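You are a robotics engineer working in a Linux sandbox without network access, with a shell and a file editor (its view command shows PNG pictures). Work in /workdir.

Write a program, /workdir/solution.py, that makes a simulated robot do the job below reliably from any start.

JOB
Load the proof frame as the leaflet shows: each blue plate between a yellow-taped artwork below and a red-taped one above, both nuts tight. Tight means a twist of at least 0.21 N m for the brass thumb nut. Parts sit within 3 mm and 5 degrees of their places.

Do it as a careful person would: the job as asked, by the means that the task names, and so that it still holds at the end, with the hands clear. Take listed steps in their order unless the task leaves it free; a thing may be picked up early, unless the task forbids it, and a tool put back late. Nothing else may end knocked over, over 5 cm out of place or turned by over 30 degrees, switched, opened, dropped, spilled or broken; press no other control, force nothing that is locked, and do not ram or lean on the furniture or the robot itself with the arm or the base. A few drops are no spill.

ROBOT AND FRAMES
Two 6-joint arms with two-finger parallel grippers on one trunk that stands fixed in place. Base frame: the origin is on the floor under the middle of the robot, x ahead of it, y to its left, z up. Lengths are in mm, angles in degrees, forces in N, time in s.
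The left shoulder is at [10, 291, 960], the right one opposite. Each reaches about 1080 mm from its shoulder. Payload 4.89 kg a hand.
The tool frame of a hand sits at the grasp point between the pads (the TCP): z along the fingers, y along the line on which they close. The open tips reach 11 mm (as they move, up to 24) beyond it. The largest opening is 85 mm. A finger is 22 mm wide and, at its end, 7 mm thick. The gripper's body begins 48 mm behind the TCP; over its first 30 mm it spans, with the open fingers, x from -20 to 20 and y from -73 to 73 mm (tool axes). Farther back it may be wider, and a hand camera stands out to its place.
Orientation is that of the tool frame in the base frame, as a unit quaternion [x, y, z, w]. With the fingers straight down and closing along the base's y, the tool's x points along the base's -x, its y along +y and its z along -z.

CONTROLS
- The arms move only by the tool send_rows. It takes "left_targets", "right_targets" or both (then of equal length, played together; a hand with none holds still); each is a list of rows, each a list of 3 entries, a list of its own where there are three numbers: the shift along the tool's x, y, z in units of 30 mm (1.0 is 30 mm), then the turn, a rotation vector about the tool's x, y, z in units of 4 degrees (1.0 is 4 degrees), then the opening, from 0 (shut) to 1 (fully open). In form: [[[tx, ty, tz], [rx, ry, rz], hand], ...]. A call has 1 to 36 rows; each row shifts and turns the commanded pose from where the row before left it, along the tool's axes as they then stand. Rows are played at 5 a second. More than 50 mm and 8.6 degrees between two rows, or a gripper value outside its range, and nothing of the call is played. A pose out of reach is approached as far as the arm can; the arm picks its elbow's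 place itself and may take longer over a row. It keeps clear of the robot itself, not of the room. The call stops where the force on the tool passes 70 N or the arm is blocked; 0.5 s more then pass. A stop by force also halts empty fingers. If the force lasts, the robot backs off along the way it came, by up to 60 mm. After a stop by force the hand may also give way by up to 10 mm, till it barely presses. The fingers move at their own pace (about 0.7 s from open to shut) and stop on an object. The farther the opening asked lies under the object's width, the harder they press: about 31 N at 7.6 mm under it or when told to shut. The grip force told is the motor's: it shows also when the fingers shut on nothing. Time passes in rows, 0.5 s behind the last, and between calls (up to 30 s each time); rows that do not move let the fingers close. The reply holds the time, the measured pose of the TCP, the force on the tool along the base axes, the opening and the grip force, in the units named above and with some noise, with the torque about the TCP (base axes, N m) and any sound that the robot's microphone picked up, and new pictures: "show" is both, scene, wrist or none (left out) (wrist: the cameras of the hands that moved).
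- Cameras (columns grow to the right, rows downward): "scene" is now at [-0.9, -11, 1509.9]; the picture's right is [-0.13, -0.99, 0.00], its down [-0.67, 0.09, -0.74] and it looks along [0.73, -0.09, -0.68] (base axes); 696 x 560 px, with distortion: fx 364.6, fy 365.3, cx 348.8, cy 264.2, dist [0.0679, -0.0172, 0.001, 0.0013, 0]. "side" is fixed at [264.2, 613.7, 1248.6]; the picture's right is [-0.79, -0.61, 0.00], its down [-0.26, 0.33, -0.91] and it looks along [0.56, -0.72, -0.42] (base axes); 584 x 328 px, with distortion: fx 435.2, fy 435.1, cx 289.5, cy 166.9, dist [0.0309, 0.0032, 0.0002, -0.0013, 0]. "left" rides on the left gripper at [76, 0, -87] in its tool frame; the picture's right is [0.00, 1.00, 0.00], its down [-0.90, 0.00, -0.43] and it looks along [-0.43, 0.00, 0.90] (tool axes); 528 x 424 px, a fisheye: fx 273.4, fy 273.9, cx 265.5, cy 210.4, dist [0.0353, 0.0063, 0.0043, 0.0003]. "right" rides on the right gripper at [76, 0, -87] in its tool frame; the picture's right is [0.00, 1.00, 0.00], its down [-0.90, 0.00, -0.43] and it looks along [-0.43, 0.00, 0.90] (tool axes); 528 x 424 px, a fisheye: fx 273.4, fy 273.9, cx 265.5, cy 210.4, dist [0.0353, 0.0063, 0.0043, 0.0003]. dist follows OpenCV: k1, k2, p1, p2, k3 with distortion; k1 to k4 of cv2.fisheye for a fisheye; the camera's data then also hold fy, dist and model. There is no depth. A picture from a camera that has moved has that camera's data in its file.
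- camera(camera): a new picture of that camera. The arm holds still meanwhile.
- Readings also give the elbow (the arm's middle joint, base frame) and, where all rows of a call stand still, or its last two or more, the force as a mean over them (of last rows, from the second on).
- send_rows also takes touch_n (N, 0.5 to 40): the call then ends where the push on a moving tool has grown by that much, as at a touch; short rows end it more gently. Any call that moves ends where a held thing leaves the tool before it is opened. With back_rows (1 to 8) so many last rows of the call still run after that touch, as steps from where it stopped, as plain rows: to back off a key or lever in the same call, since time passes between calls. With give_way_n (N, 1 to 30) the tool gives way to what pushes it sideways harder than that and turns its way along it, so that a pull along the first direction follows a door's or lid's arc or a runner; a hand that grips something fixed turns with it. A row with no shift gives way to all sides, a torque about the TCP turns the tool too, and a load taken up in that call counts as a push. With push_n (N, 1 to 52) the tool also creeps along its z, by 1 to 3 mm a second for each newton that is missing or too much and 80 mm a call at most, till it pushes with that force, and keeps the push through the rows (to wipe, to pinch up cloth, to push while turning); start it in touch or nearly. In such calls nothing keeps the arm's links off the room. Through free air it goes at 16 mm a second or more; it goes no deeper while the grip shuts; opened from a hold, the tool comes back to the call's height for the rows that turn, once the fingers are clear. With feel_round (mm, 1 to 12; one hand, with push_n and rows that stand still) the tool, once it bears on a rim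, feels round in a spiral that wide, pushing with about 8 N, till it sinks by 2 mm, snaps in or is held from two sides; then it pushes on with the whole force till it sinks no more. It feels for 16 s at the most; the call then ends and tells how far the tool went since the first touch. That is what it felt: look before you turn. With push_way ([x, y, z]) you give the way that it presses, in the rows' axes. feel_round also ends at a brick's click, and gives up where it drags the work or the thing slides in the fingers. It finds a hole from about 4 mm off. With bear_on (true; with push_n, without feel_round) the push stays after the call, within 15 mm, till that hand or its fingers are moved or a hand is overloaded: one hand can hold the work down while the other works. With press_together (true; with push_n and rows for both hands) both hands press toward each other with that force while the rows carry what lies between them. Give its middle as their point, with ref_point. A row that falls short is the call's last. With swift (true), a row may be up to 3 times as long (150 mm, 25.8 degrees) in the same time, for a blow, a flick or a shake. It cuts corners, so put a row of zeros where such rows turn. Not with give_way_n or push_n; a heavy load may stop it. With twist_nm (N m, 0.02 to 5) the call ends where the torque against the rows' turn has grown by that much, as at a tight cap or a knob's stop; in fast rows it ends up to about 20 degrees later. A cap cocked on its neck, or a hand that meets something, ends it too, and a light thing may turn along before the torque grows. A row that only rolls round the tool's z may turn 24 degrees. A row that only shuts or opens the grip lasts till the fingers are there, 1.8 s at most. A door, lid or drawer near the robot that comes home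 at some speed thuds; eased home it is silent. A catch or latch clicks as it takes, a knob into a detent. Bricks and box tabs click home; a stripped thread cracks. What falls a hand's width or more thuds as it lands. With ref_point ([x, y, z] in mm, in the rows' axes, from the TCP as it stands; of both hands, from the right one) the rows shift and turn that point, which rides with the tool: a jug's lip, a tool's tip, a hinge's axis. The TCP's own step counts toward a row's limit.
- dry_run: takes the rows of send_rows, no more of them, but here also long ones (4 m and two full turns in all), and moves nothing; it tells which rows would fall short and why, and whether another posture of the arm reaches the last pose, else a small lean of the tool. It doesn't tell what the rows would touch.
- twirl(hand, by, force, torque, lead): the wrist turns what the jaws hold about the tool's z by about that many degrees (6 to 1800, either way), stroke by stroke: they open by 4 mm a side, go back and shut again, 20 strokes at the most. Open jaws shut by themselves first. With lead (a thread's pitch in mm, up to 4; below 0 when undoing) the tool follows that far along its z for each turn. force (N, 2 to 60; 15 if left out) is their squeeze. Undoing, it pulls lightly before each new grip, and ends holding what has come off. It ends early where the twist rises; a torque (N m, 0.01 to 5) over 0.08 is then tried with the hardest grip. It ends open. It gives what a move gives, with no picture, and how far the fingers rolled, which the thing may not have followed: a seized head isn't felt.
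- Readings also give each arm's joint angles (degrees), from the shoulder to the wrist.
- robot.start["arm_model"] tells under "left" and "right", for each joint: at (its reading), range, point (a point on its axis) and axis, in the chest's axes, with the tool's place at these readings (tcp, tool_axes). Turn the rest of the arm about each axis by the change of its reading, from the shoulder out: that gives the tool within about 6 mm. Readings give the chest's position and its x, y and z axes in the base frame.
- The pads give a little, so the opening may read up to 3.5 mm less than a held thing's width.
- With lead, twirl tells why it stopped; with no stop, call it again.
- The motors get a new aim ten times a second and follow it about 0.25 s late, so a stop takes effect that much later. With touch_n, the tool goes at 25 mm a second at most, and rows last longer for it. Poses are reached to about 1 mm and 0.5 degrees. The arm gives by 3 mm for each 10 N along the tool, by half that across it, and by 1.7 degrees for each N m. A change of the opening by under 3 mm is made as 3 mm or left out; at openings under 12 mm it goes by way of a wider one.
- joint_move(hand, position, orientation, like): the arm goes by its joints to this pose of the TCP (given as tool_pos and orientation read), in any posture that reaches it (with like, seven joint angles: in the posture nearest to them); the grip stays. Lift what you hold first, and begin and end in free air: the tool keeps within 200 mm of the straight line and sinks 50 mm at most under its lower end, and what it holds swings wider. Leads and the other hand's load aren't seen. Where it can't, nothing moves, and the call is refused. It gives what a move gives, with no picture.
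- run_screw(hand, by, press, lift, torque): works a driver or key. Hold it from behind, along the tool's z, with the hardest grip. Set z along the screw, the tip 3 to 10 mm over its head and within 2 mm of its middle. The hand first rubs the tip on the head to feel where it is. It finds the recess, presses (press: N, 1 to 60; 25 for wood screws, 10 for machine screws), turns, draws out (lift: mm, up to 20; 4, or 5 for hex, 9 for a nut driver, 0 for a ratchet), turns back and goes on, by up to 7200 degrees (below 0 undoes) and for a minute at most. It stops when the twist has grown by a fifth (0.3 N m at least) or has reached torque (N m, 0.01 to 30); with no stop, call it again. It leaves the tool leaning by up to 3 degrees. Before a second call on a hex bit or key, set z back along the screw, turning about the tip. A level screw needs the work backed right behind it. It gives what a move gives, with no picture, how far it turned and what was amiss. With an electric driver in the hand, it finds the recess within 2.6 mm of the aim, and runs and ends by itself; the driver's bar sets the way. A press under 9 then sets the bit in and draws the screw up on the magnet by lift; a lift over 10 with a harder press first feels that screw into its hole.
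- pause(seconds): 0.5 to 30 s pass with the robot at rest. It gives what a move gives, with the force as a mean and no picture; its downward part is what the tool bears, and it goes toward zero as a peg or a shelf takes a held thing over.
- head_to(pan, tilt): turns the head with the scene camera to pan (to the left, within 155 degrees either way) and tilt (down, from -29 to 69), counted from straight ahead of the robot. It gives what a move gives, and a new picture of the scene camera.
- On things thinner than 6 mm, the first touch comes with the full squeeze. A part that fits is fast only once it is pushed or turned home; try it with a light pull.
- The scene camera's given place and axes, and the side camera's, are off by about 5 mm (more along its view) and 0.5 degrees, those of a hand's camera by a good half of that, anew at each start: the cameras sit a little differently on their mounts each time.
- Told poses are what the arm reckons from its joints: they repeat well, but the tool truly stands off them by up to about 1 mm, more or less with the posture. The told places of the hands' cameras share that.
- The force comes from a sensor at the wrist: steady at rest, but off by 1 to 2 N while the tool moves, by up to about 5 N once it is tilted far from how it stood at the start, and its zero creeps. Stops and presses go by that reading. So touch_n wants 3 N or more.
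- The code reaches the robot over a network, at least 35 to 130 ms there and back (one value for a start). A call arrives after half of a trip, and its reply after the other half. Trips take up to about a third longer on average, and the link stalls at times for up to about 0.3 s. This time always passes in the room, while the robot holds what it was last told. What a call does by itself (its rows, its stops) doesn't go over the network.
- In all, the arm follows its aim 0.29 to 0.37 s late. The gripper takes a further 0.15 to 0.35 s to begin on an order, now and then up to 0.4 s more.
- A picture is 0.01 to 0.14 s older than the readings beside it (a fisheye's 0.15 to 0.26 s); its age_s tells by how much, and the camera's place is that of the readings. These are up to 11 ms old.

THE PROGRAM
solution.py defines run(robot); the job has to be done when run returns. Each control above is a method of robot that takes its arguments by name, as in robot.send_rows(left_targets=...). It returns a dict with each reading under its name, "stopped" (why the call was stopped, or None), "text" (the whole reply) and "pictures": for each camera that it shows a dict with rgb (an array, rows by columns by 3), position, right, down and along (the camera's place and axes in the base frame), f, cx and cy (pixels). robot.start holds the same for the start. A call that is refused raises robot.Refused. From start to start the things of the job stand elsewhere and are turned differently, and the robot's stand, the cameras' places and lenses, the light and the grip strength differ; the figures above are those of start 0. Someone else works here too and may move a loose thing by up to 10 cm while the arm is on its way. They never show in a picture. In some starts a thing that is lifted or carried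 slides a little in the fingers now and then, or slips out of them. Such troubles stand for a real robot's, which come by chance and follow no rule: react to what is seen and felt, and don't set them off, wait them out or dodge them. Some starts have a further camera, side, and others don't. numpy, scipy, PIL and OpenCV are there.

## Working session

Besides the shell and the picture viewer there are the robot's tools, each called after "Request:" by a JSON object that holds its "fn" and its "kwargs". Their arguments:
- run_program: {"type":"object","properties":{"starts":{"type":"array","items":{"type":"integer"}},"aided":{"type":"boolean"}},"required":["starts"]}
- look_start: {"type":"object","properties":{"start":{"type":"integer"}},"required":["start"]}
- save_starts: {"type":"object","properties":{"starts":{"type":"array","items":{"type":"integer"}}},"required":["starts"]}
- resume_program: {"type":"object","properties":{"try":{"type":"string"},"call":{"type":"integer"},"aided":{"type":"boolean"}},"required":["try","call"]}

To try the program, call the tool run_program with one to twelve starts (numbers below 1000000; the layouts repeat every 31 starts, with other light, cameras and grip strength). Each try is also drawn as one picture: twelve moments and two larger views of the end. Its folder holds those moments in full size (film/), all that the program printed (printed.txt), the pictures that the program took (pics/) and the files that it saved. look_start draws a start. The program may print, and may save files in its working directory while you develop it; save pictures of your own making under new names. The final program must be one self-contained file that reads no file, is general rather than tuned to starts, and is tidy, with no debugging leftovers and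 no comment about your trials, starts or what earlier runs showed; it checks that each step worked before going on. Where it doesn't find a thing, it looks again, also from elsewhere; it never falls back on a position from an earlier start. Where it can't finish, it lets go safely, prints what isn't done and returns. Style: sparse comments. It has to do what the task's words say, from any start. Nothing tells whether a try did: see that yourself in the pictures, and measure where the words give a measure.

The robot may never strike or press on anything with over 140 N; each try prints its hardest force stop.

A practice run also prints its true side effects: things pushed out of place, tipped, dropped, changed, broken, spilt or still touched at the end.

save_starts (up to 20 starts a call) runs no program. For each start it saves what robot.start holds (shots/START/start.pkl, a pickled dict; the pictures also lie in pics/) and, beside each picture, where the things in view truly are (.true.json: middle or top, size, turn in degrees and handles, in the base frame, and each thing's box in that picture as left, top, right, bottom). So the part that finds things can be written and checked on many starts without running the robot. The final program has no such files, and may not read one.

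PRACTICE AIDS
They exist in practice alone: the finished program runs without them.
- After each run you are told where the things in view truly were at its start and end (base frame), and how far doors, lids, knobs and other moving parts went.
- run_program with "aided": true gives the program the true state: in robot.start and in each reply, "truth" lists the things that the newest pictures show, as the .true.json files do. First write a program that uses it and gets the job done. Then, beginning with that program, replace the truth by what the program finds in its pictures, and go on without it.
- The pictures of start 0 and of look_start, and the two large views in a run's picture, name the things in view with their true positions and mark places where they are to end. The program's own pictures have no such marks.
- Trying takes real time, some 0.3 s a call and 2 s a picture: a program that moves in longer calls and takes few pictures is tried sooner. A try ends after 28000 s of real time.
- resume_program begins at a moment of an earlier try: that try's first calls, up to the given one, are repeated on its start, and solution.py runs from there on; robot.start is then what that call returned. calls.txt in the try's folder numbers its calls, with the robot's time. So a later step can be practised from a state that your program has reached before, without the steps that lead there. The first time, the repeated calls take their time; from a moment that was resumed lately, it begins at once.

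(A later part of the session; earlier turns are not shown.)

```bash
cd /workdir && ls runs | tail -15 && cat lg.sh cl.sh && wc -l runs/065_start170/log.txt && cut -c1-220 runs/065_start170/log.txt | head -250
```

```text
064_start159
064_start163
064_start166
065_start155
065_start160
065_start161
065_start162
065_start164
065_start165
065_start167
065_start168
065_start169
065_start170
065_start187
065_start189
#!/bin/bash
# lg.sh run from to [pattern]: compact log
awk -v a=$2 -v b=$3 '{c=substr($1,2)+0} c>=a && c<=b' runs/$1/log.txt | grep -E "${4:-.}" | grep -v "  base True" | sed -E 's/ +/ /g; s/ [0-9]+s\]/]/; s/stopped in row ([0-9]+) \([a-z ]+\): /r\1 /; s/the force on the tool changed by as much as was asked.*/touch/; s/; the commanded.*//; s/send_rows //; s/-0\.([] ])/0\1/g; s/\.0([] ,])/\1/g; s/([0-9])\.([] ])/\1\2/g' | cut -c1-${W:-175}
#!/bin/bash
# cl.sh run: short log
W=${W:-190} ./lg.sh $1 ${2:-0} ${3:-9999} | grep -v -E " (find|refit) nut " | awk '{k=$0; sub(/^\[[^]]*\] /,"",k); if(k!=p)print; p=k}' | head -${N:-36}
869 runs/065_start170/log.txt
[3 p1 8s]   find base ['[ 829.8 -280.7  740. ] y92.5 t0.0 s0.78', '[ 830.8 -309.1  740. ] y92.4 t0.0 s0.54']
[13 p6 27s]   find base ['[ 818.9 -273.3  740. ] y93.0 t0.0 s0.55']
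[13 p6 27s] calibrated right [ 81.5  -2.4 -90.9] base [ 816.  -275.3  739.2] y92.9 t0.0
[17 p8 35s]   find lid ['[ 939.8 -248.3  753.6] y89.4 t0.8 s0.86']
[19 p9 38s]   find holder ['[ 700.1 -139.8  739.2] y90.0 t0.0 s0.98', '[ 700.  -184.8  739.2] y90.0 t0.0 s0.68', '[700.1 -94.8 739.2] y89.9 t0.0 s0.66']
[21 p10 41s]   refit meter [ 668.1 -256.8  739.2] y0.0 t0.0 d [-0.6  1.7  0. ] [0. 0. 0.] 0.87
[21 p10 41s]   refit nut [ 686.5 -309.1  739.2] y0.0 t0.0 d [-0.9  1.1  0. ] [0. 0. 0.] 0.0
[21 p10 41s]   refit nut [ 670.2 -372.4  739.2] y0.0 t0.0 d [-1.1  1.   0. ] [0. 0. 0.] 0.0
[21 p10 41s]   refit red [ 792.2 -569.1  752.2] y-92.6 t0.1 d [-2.5 -0.9  1.7] [-0.2  0.2 -0.1] 1.0
[23 p11 45s]   refit meter [ 667.6 -256.8  739.2] y0.0 t0.0 d [-0.4  0.   0. ] [0. 0. 0.] 0.92
[23 p11 45s]   refit red [ 791.9 -569.1  752.2] y-92.7 t0.4 d [-0.  -0.3  0. ] [ 0.3 -0.2 -0. ] 1.0
[34 p16 72s]   find base ['[ 819.4 -275.3  740. ] y93.0 t0.0 s0.65', '[ 818.2 -252.6  740. ] y93.0 t0.0 s0.51']
[34 p16 72s] calibrated left [ 76.9   2.  -86. ] base [ 816.5 -274.6  742.4] y93.0 t0.0
[36 p17 77s]   refit meter [ 669.  -258.8  742.4] y0.0 t0.0 d [ 1.4 -2.   0. ] [0. 0. 0.] 0.89
[36 p17 77s]   refit nut [ 688.  -310.3  742.4] y0.0 t0.0 d [ 1.6 -1.4  0. ] [0. 0. 0.] 1.0
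[36 p17 77s]   refit nut [ 671.6 -373.9  742.4] y0.0 t0.0 d [ 1.2 -1.7  0. ] [0. 0. 0.] 1.0
[38 p18 82s]   refit yellow [726.   70.2 756.3] y-86.5 t1.1 d [ 0.4 -0.2  0.1] [ 1.6 -0.1 -0.1] 1.0
[38 p18 82s]   refit blue [818.1  69.3 756. ] y-91.6 t0.1 d [ 0.5 -0.4  0.7] [ 0.  -0.3 -0.1] 1.0
[38 p18 82s] survey holder [ 700.1 -139.8  742.4] y90.0 t0.0; stand [ 940.  -249.9  742.4] y-90.0 t0.0; leaflet [ 988.  -249.9  742.4] y-90.0 t54.0; rack [ 804.2 -584.9  742.4] y-0.0 t0.0; rack [804.6  85.  742.4] y-0.0 
[38 p18 82s] == bring meter
[38 p18 82s] plan meter [ 668.4 -259.9  742.4] y0.0 t0.0 -> right c10 [ 668.4 -259.9  776.6] y-15 l[-0. -0.] o48 hold[ 0.   0.  34.3] goal [ 816.5 -274.6  754.9] y-87.0 t0.0 end [ 816.5 -274.6  789.1] y-87 l[-0. -0.]
[42 p19 95s]   refit meter [ 668.3 -258.1  739.2] y0.0 t0.0 d [-0.1  1.8  0. ] [0. 0. 0.] 0.99
[42 p19 95s] plan meter [ 668.3 -258.1  739.2] y0.0 t0.0 -> right c4 [ 668.3 -258.1  773.4] y15 l[-0. -0.] o48 hold[ 0.  -0.  34.3] goal [ 816.5 -274.6  751.7] y-87.0 t0.0 end [ 816.5 -274.6  785.9] y-87 l[-0. -0.]
[50 p20 111s]   took meter op 30.8 hold [ 0.2 -0.  34.2]
[53 p21 118s]   base True [ 815.8 -275.3  739.2] y93.0 t0.0
[55 p21 124s]     send_rows {'touch_n': 4.5} [816.4, -275.0, 786.3] F [-1.5, 0.1, 1.1] op 30.8 stopped in row 16 (right hand): the force on the tool changed by as much as was asked; the commanded pose now  
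[55 p21 124s]   insert True err [ 0.1 -0.1  0.4] [-0.1  0.1  0.3]
[58 p22 128s]   refit meter [ 816.2 -275.4  751.7] y93.0 t0.0 d [-0.1 -0.4  0. ] [0. 0. 0.] 0.79
[58 p22 128s]   lies_right meter True [-0.1 -0.4  0. ]
[58 p22 128s] == bring pin
[58 p22 128s] plan pin [ 700.  -207.3  739.2] y90.0 t0.0 -> right c18 [ 700.  -207.3  782.2] y0 l[-0. -0.] o25 hold[ 0.  0. 43.] goal [ 808.  -431.9  752.2] y-87.0 t0.0 end [ 808.  -431.9  795.2] y-87 l[-0. -0.]
[60 p23 136s]   refit holder [ 699.7 -140.   739.2] y89.9 t0.0 d [-0.2  0.4  0. ] [ 0.  0. -0.] 0.94
[60 p23 136s] plan pin [ 699.6 -207.5  739.2] y89.9 t0.0 -> right c18 [ 699.6 -207.5  782.2] y0 l[-0. -0.] o25 hold[ 0.  0. 43.] goal [ 808.  -431.9  752.2] y-87.0 t0.0 end [ 808.  -431.9  795.2] y-87 l[-0. -0.]
[67 p24 153s]   took pin op 8.1 hold [-0.2  0.  42.7]
[70 p25 160s]   base True [ 815.5 -275.3  739.2] y93.0 t0.0
[72 p25 166s]     send_rows {'touch_n': 4.5} [807.6, -432.1, 795.3] F [0.0, 0.4, 0.6] op 8.1 stopped in row 17 (right hand): the force on the tool changed by as much as was asked; the commanded pose now  
[72 p25 166s]   insert True err [ 0.2 -0.5  0.4] [-0.1  0.1 -0.2]
[75 p26 169s]   lies_right pin True [-0.3  0.1  0.4]
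[75 p26 169s] == bring pin
[75 p26 169s] plan pin [ 699.6 -162.5  739.2] y89.9 t0.0 -> right c2 [ 699.6 -162.5  782.2] y0 l[-0. -0.] o25 hold[ 0.  0. 43.] goal [ 801.3 -310.1  752.2] y48.0 t0.0 end [ 801.3 -310.1  795.2] y48 l[-0. -0.]
[77 p27 175s]   refit holder [ 699.5 -139.9  739.2] y90.0 t0.0 d [0.1 0.1 0. ] [0.  0.  0.1] 0.95
[77 p27 175s] plan pin [ 699.5 -162.4  739.2] y90.0 t0.0 -> right c2 [ 699.5 -162.4  782.2] y0 l[-0. -0.] o25 hold[ 0.  0. 43.] goal [ 801.3 -310.1  752.2] y48.0 t0.0 end [ 801.3 -310.1  795.2] y48 l[-0. -0.]
[84 p28 189s]   took pin op 8.1 hold [-0.6  0.  42.5]
[86 p28 192s]     send_rows {} [732.6, -259.6, 828.0] F [-0.7, 0.2, 0.3] op 0.0 stopped in row 5 (right hand): the held thing left the tool; the commanded pose is now the measured one 
[86 p28 192s] TROUBLE the right arm stopped in row 5 (right hand): the held thing left the tool; the commanded pose is now the measured one
[86 p28 192s] RECOVER
[90 p29 197s]   find base ['[ 815.9 -275.2  739.2] y92.9 t0.0 s0.86', '[ 814.4 -246.3  739.2] y92.9 t0.0 s0.57', '[ 818.6 -328.7  739.2] y92.9 t0.0 s0.45']
[90 p29 197s]   find_base [ 815.9 -275.2  739.2] y92.9 t0.0
[92 p30 200s]   find nut ['[ 671.  -373.2  739.2] y0.0 t0.0 s0.76', '[ 687.4 -310.   739.2] y0.0 t0.0 s0.75']
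[92 p30 200s]   refit nut [ 687.4 -310.   739.2] y0.0 t0.0 d [ 0.9 -1.2  0. ] [0. 0. 0.] 0.75
[92 p30 200s]   refit nut [ 671.  -373.2  739.2] y0.0 t0.0 d [ 0.6 -1.   0. ] [0. 0. 0.] 0.75
[92 p30 200s]   find blue ['[ 688.7 -565.9  752.3] y-88.2 t4.5 s0.75']
[92 p30 200s]   refit blue [ 689.4 -574.   751.3] y-87.2 t0.2 d [1.4 1.  0.1] [-1.2  0.7 -0.3] 1.0
[92 p30 200s]   refit blue [818.5  69.1 753.7] y-91.5 t0.4 d [0.2 0.4 1. ] [0.3 0.3 0.1] 0.95
[92 p30 200s]   refit red [ 792.8 -570.4  752.2] y-92.7 t0.6 d [ 1.3  1.  -0. ] [ 0.3  0.1 -0. ] 0.98
[92 p30 200s] == bring pin
[92 p30 200s] SWEEP ('pin',)
[94 p31 204s]   refit holder [ 699.5 -140.2  739.2] y90.0 t0.0 d [-0.2  0.1  0. ] [0. 0. 0.] 0.94
[94 p31 204s]   count_pins 3
[94 p31 204s] plan pin [ 699.5 -207.7  739.2] y90.0 t0.0 -> right c2 [ 699.5 -207.7  782.2] y0 l[-0. -0.] o25 hold[ 0.  0. 43.] goal [ 801.6 -310.   752.2] y47.9 t0.0 end [ 801.6 -310.   795.2] y48 l[-0. -0.]
[96 p32 207s]   refit holder [ 699.5 -139.8  739.2] y90.0 t0.0 d [ 0.4 -0.   0. ] [ 0.   0.  -0.1] 0.89
[96 p32 207s] plan pin [ 699.4 -207.3  739.2] y90.0 t0.0 -> right c2 [ 699.4 -207.3  782.2] y0 l[-0. -0.] o25 hold[ 0.  0. 43.] goal [ 801.6 -310.   752.2] y47.9 t0.0 end [ 801.6 -310.   795.2] y48 l[-0. -0.]
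[99 p32 216s]     send_rows {'touch_n': 5} [699.4, -206.7, 783.1] F [-1.3, -0.2, 0.6] op 25.2 stopped in row 9 (right hand): the force on the tool changed by as much as was asked; the commanded pose now l 
[99 p32 216s] TROUBLE something is in the way of the fingers
[99 p32 216s] RECOVER
[102 p33 219s]   find base ['[ 815.9 -274.9  739.2] y92.9 t0.0 s0.86', '[ 814.4 -246.8  739.2] y92.9 t0.0 s0.57', '[ 818.6 -328.6  739.2] y92.9 t0.0 s0.47']
[102 p33 219s]   find_base [ 815.9 -274.9  739.2] y92.9 t0.0
[104 p34 221s]   find nut ['[ 671.1 -372.8  739.2] y0.0 t0.0 s0.76', '[ 687.4 -309.5  739.2] y0.0 t0.0 s0.70']
[104 p34 221s]   refit nut [ 671.1 -372.8  739.2] y0.0 t0.0 d [0.1 0.4 0. ] [0. 0. 0.] 0.76
[104 p34 221s]   refit nut [ 687.4 -309.5  739.2] y0.0 t0.0 d [0.  0.5 0. ] [0. 0. 0.] 0.7
[104 p34 221s]   find yellow ['[725.9  70.  755.2] y-86.8 t0.9 s0.92']
[104 p34 221s]   refit yellow [725.7  69.8 755.4] y-86.8 t0.9 d [ 0.3 -0.3  2.3] [-0.3 -0.5 -0.3] 0.92
[104 p34 221s]   find blue ['[816.6  67.4 756.5] y-91.7 t0.3 s1.00']
[104 p34 221s]   refit red [ 793.3 -570.6  751.5] y-92.8 t0.8 d [ 1.5  1.6 -0.7] [ 0.4  0.2 -0.1] 0.97
[104 p34 221s] == bring pin
[104 p34 221s] SWEEP ('pin',)
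[106 p35 225s]   refit holder [ 699.5 -140.4  739.2] y90.0 t0.0 d [-0.6 -0.1  0. ] [0.  0.  0.1] 0.93
[106 p35 225s]   count_pins 2
[108 p36 227s]   find nut ['[ 671.4 -373.4  739.2] y0.0 t0.0 s0.98', '[ 687.6 -310.1  739.2] y0.0 t0.0 s0.96']
[108 p36 227s]   refit nut [ 671.4 -373.4  739.2] y0.0 t0.0 d [ 0.3 -0.5  0. ] [0. 0. 0.] 0.98
[108 p36 227s]   refit nut [ 687.6 -310.1  739.2] y0.0 t0.0 d [ 0.2 -0.6  0. ] [0. 0. 0.] 0.96
[108 p36 227s]   find yellow ['[1017.8 -561.2  745.9] y-71.2 t1.9 s0.80']
[108 p36 227s]   find blue ['[ 689.1 -574.3  750.2] y-87.1 t0.2 s1.00']
[108 p36 227s]   find red ['[ 793.  -571.3  750.7] y-92.7 t0.7 s0.93']
[108 p36 227s]   refit red [ 793.  -571.2  750.9] y-92.6 t0.7 d [ 2.   1.2 -1.4] [0.3 0.1 0. ] 0.93
[108 p36 227s]   refit red [1003.6  104.9  738. ] y-93.0 t0.8 d [-4.1  1.9  0. ] [0.6 0.5 0.1] 1.0
[110 p37 232s]   find nut ['[ 686.8 -310.4  739.2] y0.0 t0.0 s0.80', '[ 670.8 -373.9  739.2] y0.0 t0.0 s0.76']
[110 p37 232s]   refit nut [ 670.8 -373.9  739.2] y0.0 t0.0 d [-0.6 -0.5  0. ] [0. 0. 0.] 0.76
[110 p37 232s]   refit nut [ 686.8 -310.4  739.2] y0.0 t0.0 d [-0.8 -0.3  0. ] [0. 0. 0.] 0.8
[110 p37 232s]   find yellow ['[1021.7 -567.2  741.1] y-71.5 t0.5 s1.00']
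[110 p37 232s]   find blue ['[ 688.9 -574.   750.6] y-87.0 t0.6 s1.00']
[110 p37 232s]   refit blue [ 688.9 -574.   750.6] y-87.0 t0.6 d [ 7.9 -0.1 -2.4] [0.8 4.2 1.3] 1.0
[110 p37 232s]   find red ['[ 792.4 -569.9  752.3] y-92.5 t0.3 s1.00']
[110 p37 232s]   refit red [ 792.4 -569.9  752.3] y-92.5 t0.3 d [-1.4 -0.7  1.5] [-0.4  0.3  0.1] 1.0
[112 p38 235s]   refit nut [ 687.1 -309.8  739.2] y0.0 t0.0 d [0.2 0.6 0. ] [0. 0. 0.] 0.0
[112 p38 235s]   refit nut [ 670.9 -373.   739.2] y0.0 t0.0 d [0.1 0.8 0. ] [0. 0. 0.] 0.0
[112 p38 235s]   refit yellow [1023.2 -567.   740. ] y-71.6 t0.2 d [-0.5 -0.5  1.7] [-0.   0.3  0.3] 1.0
[112 p38 235s]   find blue ['[ 689.2 -573.   751.3] y-87.1 t0.9 s1.00']
[112 p38 235s]   refit blue [ 689.2 -573.   751.3] y-87.1 t0.9 d [-1.   0.4  0.7] [-1.2 -0.3 -0.1] 1.0
[112 p38 235s]   find red ['[ 792.6 -569.4  752.4] y-92.7 t0.5 s1.00']
[112 p38 235s]   refit red [ 792.6 -569.4  752.4] y-92.7 t0.5 d [-0.5  0.2  0.1] [ 0.1 -0.3 -0.1] 1.0
[114 p39 239s]   find nut ['[ 687.1 -309.9  739.2] y0.0 t0.0 s1.00', '[ 670.7 -373.1  739.2] y0.0 t0.0 s0.93']
[114 p39 239s]   find yellow ['[1023.7 -568.   738.3] y-71.9 t0.2 s1.00']
[114 p39 239s]   find blue ['[ 688.3 -573.1  750.8] y-87.0 t1.4 s1.00']
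[114 p39 239s]   find red ['[ 791.9 -569.6  752.1] y-92.7 t0.4 s1.00']
[114 p39 239s]   refit red [ 791.9 -569.6  752.1] y-92.7 t0.4 d [ 0.3 -0.7 -0.3] [-0.2 -0.1 -0. ] 1.0
[117 p40 251s]   find nut ['[ 671.6 -372.6  742.4] y0.0 t0.0 s0.92', '[ 687.8 -309.3  742.4] y0.0 t0.0 s0.82']
[117 p40 251s]   refit nut [ 687.8 -309.3  742.4] y0.0 t0.0 d [0.7 0.6 0. ] [0. 0. 0.] 0.82
[117 p40 251s]   refit nut [ 671.6 -372.6  742.4] y0.0 t0.0 d [0.9 0.4 0. ] [0. 0. 0.] 0.92
[117 p40 251s]   find yellow ['[1026.8 -569.1  740.7] y-72.1 t0.8 s1.00']
[117 p40 251s]   find blue ['[ 690.  -573.5  755.2] y-87.0 t0.2 s0.99']
[117 p40 251s]   refit blue [ 690.  -573.5  755.1] y-87.0 t0.2 d [0.6 1.6 1.1] [-1.2  0.6 -0.1] 0.98
[117 p40 251s]   refit red [ 793.5 -569.9  755.7] y-92.6 t0.3 d [0.3 1.6 0.4] [0.1 0.1 0.1] 0.92
[119 p41 254s]   find nut ['[ 687.9 -310.   742.4] y0.0 t0.0 s1.00', '[ 671.5 -373.7  742.4] y0.0 t0.0 s0.98']
[119 p41 254s]   refit nut [ 671.5 -373.7  742.4] y0.0 t0.0 d [-0.1 -1.1  0. ] [0. 0. 0.] 0.98
[119 p41 254s]   refit nut [ 687.9 -310.   742.4] y0.0 t0.0 d [ 0.1 -0.8  0. ] [0. 0. 0.] 1.0
[119 p41 254s]   find yellow ['[726.3  71.  755.8] y-86.4 t0.2 s0.99']
[119 p41 254s]   refit yellow [726.3  71.  755.8] y-86.5 t0.2 d [-0.9  0.5 -2.5] [-0.7  0.5  0.3] 0.99
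[119 p41 254s]   refit yellow [1029.5 -576.   737.8] y-72.2 t1.0 d [ 7.4  0.4 -2.9] [-0.2 -0.4 -0.1] 1.0
[119 p41 254s]   find blue ['[818.5  69.8 755.8] y-91.5 t0.1 s1.00']
[119 p41 254s]   refit blue [818.5  69.8 755.8] y-91.5 t0.1 d [-2.4  1.8 -3.9] [-0.2  0.2  0.1] 1.0
[121 p42 258s]   refit nut [ 687.8 -310.8  742.4] y0.0 t0.0 d [-0.1 -0.7  0. ] [0. 0. 0.] 1.0
[121 p42 258s]   refit nut [ 671.2 -374.4  742.4] y0.0 t0.0 d [-0.3 -0.6  0. ] [0. 0. 0.] 0.94
[121 p42 258s]   find yellow ['[726.3  70.1 755.9] y-86.5 t0.8 s1.00']
[121 p42 258s]   refit yellow [726.3  70.1 755.9] y-86.5 t0.8 d [ 1.  -0.1  0.1] [-0.8 -0.1 -0. ] 1.0
[121 p42 258s]   find blue ['[818.9  69.2 754.6] y-91.4 t0.4 s0.99']
[121 p42 258s]   refit blue [818.9  69.2 754.6] y-91.4 t0.4 d [ 0.5  0.4 -1.1] [0.1 0.2 0.1] 0.98
[121 p42 258s]   find red ['[1001.7  100.6  741.7] y-93.2 t0.2 s1.00']
[123 p43 262s]   find yellow ['[726.3  70.4 756.6] y-86.4 t1.1 s1.00']
[123 p43 262s]   refit yellow [726.3  70.4 756.6] y-86.4 t1.2 d [-0.3  0.   0.7] [1.9 0.  0. ] 1.0
[123 p43 262s]   find blue ['[818.4  69.5 756.1] y-91.6 t0.2 s1.00']
[123 p43 262s]   refit blue [818.4  69.5 756.1] y-91.6 t0.2 d [-0.2 -0.5  1.5] [-0.1 -0.2 -0.2] 1.0
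[123 p43 262s]   find red ['[1001.7  101.2  742. ] y-93.0 t0.1 s1.00']
[123 p43 262s]   likeliest pin [([711.0, -205.0, 758.0], [0.0, -1.0, 0.0]), ([668.0, -260.0, 759.0], [0.0, 0.0, 1.0]), ([708.0, -185.0, 771.0], [0.0, 0.0, 1.0]), ([693.0, -270.0, 746.0], [-0.5, -0.9, 0.0]), ([703.0, -180
[135 p46 286s]   locate pin [ 713.4 -189.6  755.2] y-99.5 t90.0 0.19
[135 p46 286s]   look_round pin True [ 710.6 -206.4  755.2] axis [-1.7 -9.9  0. ]
[135 p46 286s] plan pin [ 713.4 -189.6  755.2] y-99.5 t90.0 -> right c19 [ 709.2 -214.3  776.7] y80 l[-0. -0.] o25 hold[21.5  0.  25. ] goal [ 742.9 -232.9  743.2] y16.1 t90.0 end [ 725.2 -250.6  764.7] y45 l[-0. -0.]
[147 p49 304s]   locate pin [ 707.9 -220.4  755.2] y79.9 t90.0 0.16
[147 p49 304s]   look_round pin True [ 710.9 -203.6  755.2] axis [1.8 9.8 0. ]
[147 p49 304s] plan pin [ 707.9 -220.4  755.2] y79.9 t90.0 -> right c19 [ 712.3 -195.7  776.7] y-100 l[-0. -0.] o25 hold[21.5  0.  25. ] goal [ 742.9 -257.   743.2] y-73.9 t90.0 end [ 725.2 -239.3  764.7] y-45 l[-0.  0.]
[155 p50 322s]   took pin op 7.5 hold [21.3 -0.  25. ]
[155 p50 322s] SET ASIDE
[157 p50 332s]     send_rows {'touch_n': 4} [725.3, -239.3, 764.4] F [-1.5, 1.3, 0.3] op 7.5 stopped in row 20 (right hand): the force on the tool changed by as much as was asked; the commanded pose now  
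[159 p50 335s] == bring pin
[159 p50 335s] plan pin [ 742.9 -257.   743.2] y-73.9 t90.0 -> right c82 [ 719.8 -233.9  764.6] y-45 l[-28.3  28.3] o25 hold[21.5  0.  32.6] goal [ 730.9 -274.9  739.2] y-45.0 t0.0 end [ 746.  -290.1  771.7] y-45 l[ 35.4
[171 p53 351s]   locate pin [ 720.5 -234.1  743.2] y-43.5 t90.0 0.19
[171 p53 351s]   look_round pin True [ 732.9 -245.8  743.2] axis [ 7.3 -6.9  0. ]
[171 p53 351s] plan pin [ 720.5 -234.1  743.2] y-43.5 t90.0 -> right c88 [ 745.5 -257.8  763.9] y-43 l[ 32.7 -31. ] o25 hold[-20.7  -0.   34.4] goal [ 730.9 -244.9  739.2] y0.0 t0.0 end [ 710.1 -244.9  773.6] y-0 l[-45. 
[176 p53 365s]     send_rows {'touch_n': 3} [744.9, -257.0, 764.5] F [-1.0, -1.7, 1.6] op 24.8 stopped in row 6 (right hand): the force on the tool changed by as much as was asked; the commanded pose now l 
[181 p54 376s]   took pin op 7.5 hold [-22.4  -0.   33.6]
[181 p54 376s] SET ASIDE
[182 p54 381s]     send_rows {} [716.2, -248.1, 806.7] F [0.2, 0.1, 0.0] op 0.0 stopped in row 17 (right hand): the held thing left the tool; the commanded pose is now the measured one 
[182 p54 381s] TROUBLE the right arm stopped in row 17 (right hand): the held thing left the tool; the commanded pose is now the measured one
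[182 p54 381s] RECOVER
[183 p54 383s]     TEXT ['heard: thud, thud']
[186 p55 387s]   find base ['[ 816.  -274.8  739.2] y92.9 t0.0 s0.86', '[ 814.4 -243.8  739.2] y92.9 t0.0 s0.57', '[ 818.8 -328.5  739.2] y92.9 t0.0 s0.45']
[186 p55 387s]   find_base [ 816.  -274.8  739.2] y92.9 t0.0
[188 p56 389s]   find nut ['[ 670.9 -373.7  739.2] y0.0 t0.0 s0.90', '[ 687.  -310.2  739.2] y0.0 t0.0 s0.73']
[188 p56 389s]   refit nut [ 687.  -310.2  739.2] y0.0 t0.0 d [-0.9 -0.1  0. ] [0. 0. 0.] 0.73
[188 p56 389s]   refit nut [ 671.  -373.7  739.2] y0.0 t0.0 d [-0.6  0.1  0. ] [0. 0. 0.] 0.88
[188 p56 389s]   refit yellow [724.9  68.9 755.1] y-86.7 t0.8 d [ 1.4 -1.5  1.7] [-0.5 -0.6 -0.2] 0.88
[188 p56 389s]   refit blue [817.2  68.5 754.5] y-91.5 t0.7 d [ 1.  -1.2  1.5] [0.6 0.  0.1] 0.99
[188 p56 389s]   refit red [ 793.1 -570.9  752. ] y-92.9 t0.8 d [ 1.3  1.2 -0.1] [ 0.5  0.1 -0.2] 0.99
[188 p56 389s] == bring pin
[188 p56 389s] SWEEP ('pin',)
[190 p57 393s]   refit holder [ 699.8 -140.2  739.2] y90.0 t0.0 d [ 0.2 -0.2  0. ] [0. 0. 0.] 0.99
[190 p57 393s]   count_pins 2
[192 p58 395s]   find nut ['[ 687.1 -310.   739.2] y0.0 t0.0 s1.00', '[ 670.8 -373.3  739.2] y0.0 t0.0 s1.00']
[192 p58 395s]   refit nut [ 670.8 -373.3  739.2] y0.0 t0.0 d [-0.1  0.4  0. ] [0. 0. 0.] 1.0
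[192 p58 395s]   refit nut [ 687.  -310.   739.2] y0.0 t0.0 d [0.  0.2 0. ] [0. 0. 0.] 1.0
[192 p58 395s]   find blue ['[ 688.7 -574.   750. ] y-87.1 t0.3 s1.00']
[192 p58 395s]   find red ['[ 792.6 -571.   750.7] y-92.6 t0.4 s0.93']
[192 p58 395s]   refit red [ 792.5 -570.9  750.7] y-92.6 t0.3 d [ 1.3  0.7 -1.3] [0.1 0.2 0.1] 0.94
[192 p58 395s]   refit red [1003.5  105.4  738. ] y-93.0 t0.7 d [-4.3  1.6 -0.8] [0.6 0.4 0. ] 1.0
[194 p59 399s]   find nut ['[ 687.3 -309.9  739.2] y0.0 t0.0 s0.84', '[ 671.1 -373.3  739.2] y0.0 t0.0 s0.75']
[194 p59 399s]   refit nut [ 687.3 -309.9  739.2] y0.0 t0.0 d [0.3 0.1 0. ] [0. 0. 0.] 0.82
[194 p59 399s]   refit nut [ 671.1 -373.3  739.2] y0.0 t0.0 d [ 0.3 -0.   0. ] [0. 0. 0.] 0.75
[194 p59 399s]   find yellow ['[1021.1 -567.2  741.7] y-71.8 t0.4 s1.00']
[194 p59 399s]   find blue ['[ 688.8 -573.5  750.8] y-87.1 t0.7 s1.00']
[194 p59 399s]   refit blue [ 688.8 -573.5  750.7] y-87.1 t0.7 d [-0.1 -1.1 -1.2] [ 0.7 -0.1 -0.1] 1.0
[194 p59 399s]   find red ['[ 792.3 -569.6  752.4] y-92.7 t0.2 s1.00']
[194 p59 399s]   refit red [ 792.3 -569.6  752.4] y-92.7 t0.2 d [-1.3 -0.3  1.7] [-0.1  0.2 -0. ] 1.0
[196 p60 402s]   refit nut [ 686.9 -308.9  739.2] y0.0 t0.0 d [-0.4  1.   0. ] [0. 0. 0.] 0.0
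[196 p60 402s]   refit nut [ 670.7 -372.7  739.2] y0.0 t0.0 d [-0.4  0.6  0. ] [0. 0. 0.] 0.0
[196 p60 402s]   refit yellow [1023.  -566.6  740.2] y-71.6 t0.2 d [-3.5 -2.9  2.8] [-0.7  0.6  0.5] 1.0
[196 p60 402s]   find blue ['[ 689.2 -572.6  751. ] y-87.1 t0.6 s1.00']
[196 p60 402s]   refit blue [ 689.2 -572.6  751. ] y-87.1 t0.6 d [-0.9  0.4  0.3] [-0.7 -0.3  0. ] 1.0
[196 p60 402s]   find red ['[ 792.5 -568.9  752.5] y-92.6 t0.1 s1.00']
[196 p60 402s]   refit red [ 792.5 -568.9  752.5] y-92.6 t0.1 d [-0.7  0.2  0.1] [-0.2 -0.2  0.1] 1.0
[198 p61 406s]   find nut ['[ 686.5 -309.2  739.2] y0.0 t0.0 s1.00', '[ 670.3 -372.3  739.2] y0.0 t0.0 s0.90']
[198 p61 406s]   find yellow ['[1023.9 -567.3  737.9] y-71.9 t0.2 s1.00']
[198 p61 406s]   find blue ['[ 688.4 -572.8  751.1] y-87.0 t1.2 s1.00']
[198 p61 406s]   find red ['[ 791.9 -569.2  752.1] y-92.6 t0.6 s1.00']
[198 p61 406s]   refit red [ 791.9 -569.2  752.1] y-92.6 t0.6 d [ 0.3 -0.6 -0.5] [ 0.4 -0.2 -0. ] 1.0
[201 p62 417s]   find nut ['[ 671.3 -372.9  742.4] y0.0 t0.0 s0.94', '[ 687.6 -309.5  742.4] y0.0 t0.0 s0.80']
[201 p62 417s]   refit nut [ 687.6 -309.5  742.4] y0.0 t0.0 d [ 1.  -0.3  0. ] [0. 0. 0.] 0.8
[201 p62 417s]   refit nut [ 671.3 -372.9  742.4] y0.0 t0.0 d [ 1.  -0.6  0. ] [0. 0. 0.] 0.94
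[201 p62 417s]   find yellow ['[1026.3 -570.2  740.5] y-72.1 t0.6 s0.99']
[201 p62 417s]   find blue ['[ 688.8 -565.3  755.6] y-87.1 t4.6 s0.76']
[201 p62 417s]   refit blue [ 689.3 -574.1  755.3] y-87.1 t0.4 d [1.4 0.9 1. ] [-1.2  0.  -0.2] 1.0
[201 p62 417s]   refit red [ 792.8 -570.2  756. ] y-92.7 t0.4 d [1.  1.  0.8] [-0.2  0.  -0. ] 0.92
[203 p63 420s]   find nut ['[ 688.2 -309.8  742.4] y0.0 t0.0 s1.00', '[ 671.8 -373.5  742.4] y0.0 t0.0 s0.92']
[203 p63 420s]   refit nut [ 671.8 -373.5  742.4] y0.0 t0.0 d [ 0.5 -0.6  0. ] [0. 0. 0.] 0.92
[203 p63 420s]   refit nut [ 688.2 -309.8  742.4] y0.0 t0.0 d [ 0.6 -0.3  0. ] [0. 0. 0.] 1.0
[203 p63 420s]   find yellow ['[726.5  71.2 755.1] y-86.4 t0.3 s1.00']
[203 p63 420s]   refit yellow [726.5  71.2 755.1] y-86.4 t0.3 d [-0.8  0.2 -1.5] [-0.9  0.1  0. ] 1.0
[203 p63 420s]   refit yellow [1029.6 -575.4  738.7] y-72.2 t0.9 d [ 6.   1.5 -1.8] [ 0.1 -0.3 -0.1] 1.0
[203 p63 420s]   find blue ['[818.6  69.8 755.5] y-91.5 t0.1 s1.00']
[203 p63 420s]   refit blue [818.6  69.8 755.6] y-91.5 t0.1 d [-0.3  0.2 -0.6] [-0.  -0.1  0. ] 1.0
[205 p64 424s]   refit nut [ 688.5 -310.7  742.4] y0.0 t0.0 d [ 0.3 -0.8  0. ] [0. 0. 0.] 0.94
[205 p64 424s]   refit nut [ 672.3 -374.2  742.4] y0.0 t0.0 d [ 0.5 -0.7  0. ] [0. 0. 0.] 0.96
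[205 p64 424s]   find yellow ['[726.5  70.2 756.1] y-86.4 t0.6 s1.00']
[205 p64 424s]   refit yellow [726.5  70.2 756.1] y-86.4 t0.6 d [ 1.  -0.1  1. ] [-0.9 -0.2 -0. ] 1.0
[205 p64 424s]   find blue ['[818.5  69.4 756. ] y-91.7 t0.4 s1.00']
[205 p64 424s]   refit blue [818.5  69.4 756. ] y-91.7 t0.4 d [ 0.4 -0.1  0.5] [-0.2 -0.4 -0.1] 1.0
[205 p64 424s]   find red ['[1001.8  101.3  742.2] y-93.2 t0.3 s1.00']
[207 p65 428s]   find yellow ['[726.1  70.9 756.4] y-86.5 t1.0 s1.00']
[207 p65 428s]   refit yellow [726.1  70.9 756.4] y-86.5 t1.0 d [-0.8 -0.3  0.3] [ 1.6  0.1 -0.1] 1.0
[207 p65 428s]   find blue ['[818.2  70.  755.8] y-91.6 t0.1 s1.00']
[207 p65 428s]   refit blue [818.2  70.1 755.9] y-91.6 t0.1 d [-0.6 -0.3 -0.1] [-0.   0.4  0.1] 1.0
[207 p65 428s]   find red ['[1001.5  101.7  741.5] y-93.1 t0.2 s1.00']
[207 p65 428s]   likeliest pin [([669.0, -257.0, 759.0], [0.0, 0.0, 1.0]), ([854.0, -230.0, 761.0], [-0.5, -0.3, 0.9])]
[219 p68 451s]   locate pin [ 663.3 -262.9  739.2] y0.0 t0.0 -0.07
[219 p68 451s]   look_round pin False [ 668.5 -257.3  759.4] axis [ 0.  0. 10.]
[231 p71 465s]   locate pin [ 860.5 -221.3  743.2] y-94.8 t67.7 0.11
[231 p71 465s]   look_round pin True [ 859.2 -237.   749.7] axis [-0.8 -9.2  3.8]
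[231 p71 465s] NO PLAN
[243 p74 483s]   locate pin [ 859.5 -220.6  743.2] y-92.8 t67.6 0.09
[243 p74 483s]   look_round pin True [ 858.7 -236.3  749.7] axis [-0.4 -9.2  3.8]
[243 p74 483s] NO PLAN
[243 p74 483s] TROUBLE there is no safe way to take the register pin
[243 p74 483s] RECOVER
[246 p75 488s]   find base ['[ 816.  -274.7  739.2] y93.0 t0.0 s0.86', '[ 814.8 -251.3  739.2] y93.0 t0.0 s0.59', '[ 818.8 -328.3  739.2] y93.0 t0.0 s0.46']
[246 p75 488s]   find_base [ 816.  -274.7  739.2] y93.0 t0.0
[248 p76 491s]   find nut ['[ 687.7 -309.5  739.2] y0.0 t0.0 s1.00', '[ 671.5 -372.6  739.2] y0.0 t0.0 s0.86']
[248 p76 491s]   refit nut [ 687.7 -309.5  739.2] y0.0 t0.0 d [-0.5  0.3  0. ] [0. 0. 0.] 1.0
[248 p76 491s]   refit nut [ 671.5 -372.5  739.2] y0.0 t0.0 d [-0.3  0.9  0. ] [0. 0. 0.] 0.88
[248 p76 491s]   find yellow ['[725.9  71.3 753.3] y-86.5 t1.6 s0.74']
[248 p76 491s]   refit yellow [1026.5 -570.3  735.7] y-72.1 t0.7 d [ 0.2  0.1 -1.6] [ 0.1 -0.1  0.1] 0.98
[248 p76 491s]   find blue ['[817.2  67.3 756.2] y-91.7 t0.3 s0.98']
[248 p76 491s]   refit blue [817.2  67.2 756.3] y-91.7 t0.3 d [ 2.9 -0.9  3.7] [ 0.4 -0.2 -0.1] 0.97
[248 p76 491s]   refit red [1002.   102.7  739.8] y-93.1 t0.4 d [-1.   0.4  1.5] [ 0.3  0.2 -0. ] 1.0
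[248 p76 491s] == bring pin
[248 p76 491s] NO PLAN
[259 p79 506s]   locate pin [ 856.5 -219.1  756.2] y-87.1 t90.0 0.11
[259 p79 506s]   look_round pin True [ 857.3 -236.1  756.2] axis [  0.5 -10.    0. ]
[259 p79 506s] plan pin [ 856.5 -219.1  756.2] y-87.1 t90.0 -> right c101 [ 858.2 -253.5  776.9] y-87 l[  2.3 -44.9] o17 hold[-20.7   0.   34.4] goal [ 731.  -274.7  739.2] y0.0 t0.0 end [ 710.3 -274.7  773.6] y-0 l[-45.
[263 p79 519s]     send_rows {'touch_n': 5} [857.9, -254.3, 786.4] F [0.2, -1.3, 0.4] op 17.2 stopped in row 9 (right hand): the force on the tool changed by as much as was asked; the commanded pose now l 
[263 p79 519s] TROUBLE something is in the way of the fingers
[263 p79 519s] RECOVER
```

```bash
cd /workdir && cat runs/065_start170/printed.txt | cut -c1-250 | tail -60; ls runs/065_start170; cat tmp/blue.txt | tail -20
```

```text
Trying again: the right arm stopped in row 5 (right hand): the held thing left the tool; the commanded pose is now the measured one
Trying again: something is in the way of the fingers
Trying again: the right arm stopped in row 17 (right hand): the held thing left the tool; the commanded pose is now the measured one
Trying again: there is no safe way to take the register pin
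Trying again: something is in the way of the fingers
Trying again: a register pin is nowhere in sight
Trying again: a register pin is nowhere in sight
Trying again: a register pin is nowhere in sight
Trying again: the register pin is not where it was
Trying again: a register pin is nowhere in sight
Trying again: a register pin is nowhere in sight
Trying again: there is no safe way to take the register pin
Trying again: the right arm stopped in row 11 (right hand): the force on the tool passed its limit at 71 N (the readings are from after the stop); the commanded pose is now the measured one
Trying again: the right arm stopped in row 1 (right hand): the force on the tool changed by as much as was asked; the commanded pose now lies on the row's line, as far along as the tool got
Trying again: the right arm stopped in row 29 (right hand): the held thing left the tool; the commanded pose is now the measured one
Trying again: something is in the way of the fingers
Trying again: something is in the way of the fingers
Stopped: a register pin would not go into its seat
Not done: 3 x register pin, 2 x yellow-taped artwork, 2 x blue plate, 2 x red-taped artwork, 1 x lid, 2 x thumb nut, tightening 2 x thumb nut
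calls.txt
film
film.png
log.txt
pics
printed.txt
solution.py
states.pkl
views.pkl
OK   0 L13 lid940,-150 blue [783. 306.] y-92 m0 relay 2s
OK   1 L7 lid940,-150 blue [836. 311.] y-103 m0 relay 2s
OK   4 L11 lid940,-250 blue [828. 215.] y-96 m0 relay 5s
OK   5 L10 lid940,-150 blue [824. 310.] y-99 m0 relay 3s
OK   6 L7 lid940,-150 blue [840. 312.] y-92 m0 relay 3s
OK   7 L15 lid940,-250 blue [836. 214.] y-101 m0 relay 5s
OK   8 L11 lid940,-250 blue [ 718. -434.] y-99 push[ 714. -459.] push[ 690. -451.] push[ 675. -471.] push[ 660. -487.] push[ 648. -461.] relay 33s
OK   10 L12 lid940,-150 blue [837. 336.] y-97 m0 relay 21s
OK   11 L2 lid940,-100 blue [ 687. -308.] y-79 push[ 662. -322.] push[ 652. -343.] relay 12s
OK   12 L9 lid990,-100 blue [ 790. -304.] y-91 push[ 751. -295.] push[ 751. -298.] push[ 704. -310.] relay 25s
OK   13 L14 lid940,-200 blue [825. 273.] y-75 m0 relay 26s
OK   14 L2 lid940,-100 blue [749. 100.] y-89 push[772.  95.] push[780. 115.] push[797. 101.] push[789. 123.] drag[669. 123.] push[661. 123.] relay 42s
OK   15 L14 lid940,-200 blue [756. 271.] y-90 m0 relay 6s
OK   17 L11 lid940,-250 blue [821. 209.] y-90 m0 relay 13s
OK   19 L9 lid990,-100 blue [ 774. -308.] y-106 push[ 748. -296.] push[ 702. -337.] push[ 698. -328.] relay 8s
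OK   21 L4 lid940,-150 blue [850. 335.] y-98 m0 relay 2s
OK   22 L12 lid940,-150 blue [ 724. -343.] y-102 push[ 719. -367.] push[ 700. -359.] push[ 682. -376.] push[ 676. -368.] push[ 655. -373.] relay 9s
OK   23 L0 lid940,-150 blue [815. 304.] y-91 m0 relay 3s
OK   27 L0 lid940,-150 blue [824. 313.] y-87 m0 relay 2s
OK   28 L10 lid940,-150 blue [805. 314.] y-86 m0 relay 6s
```

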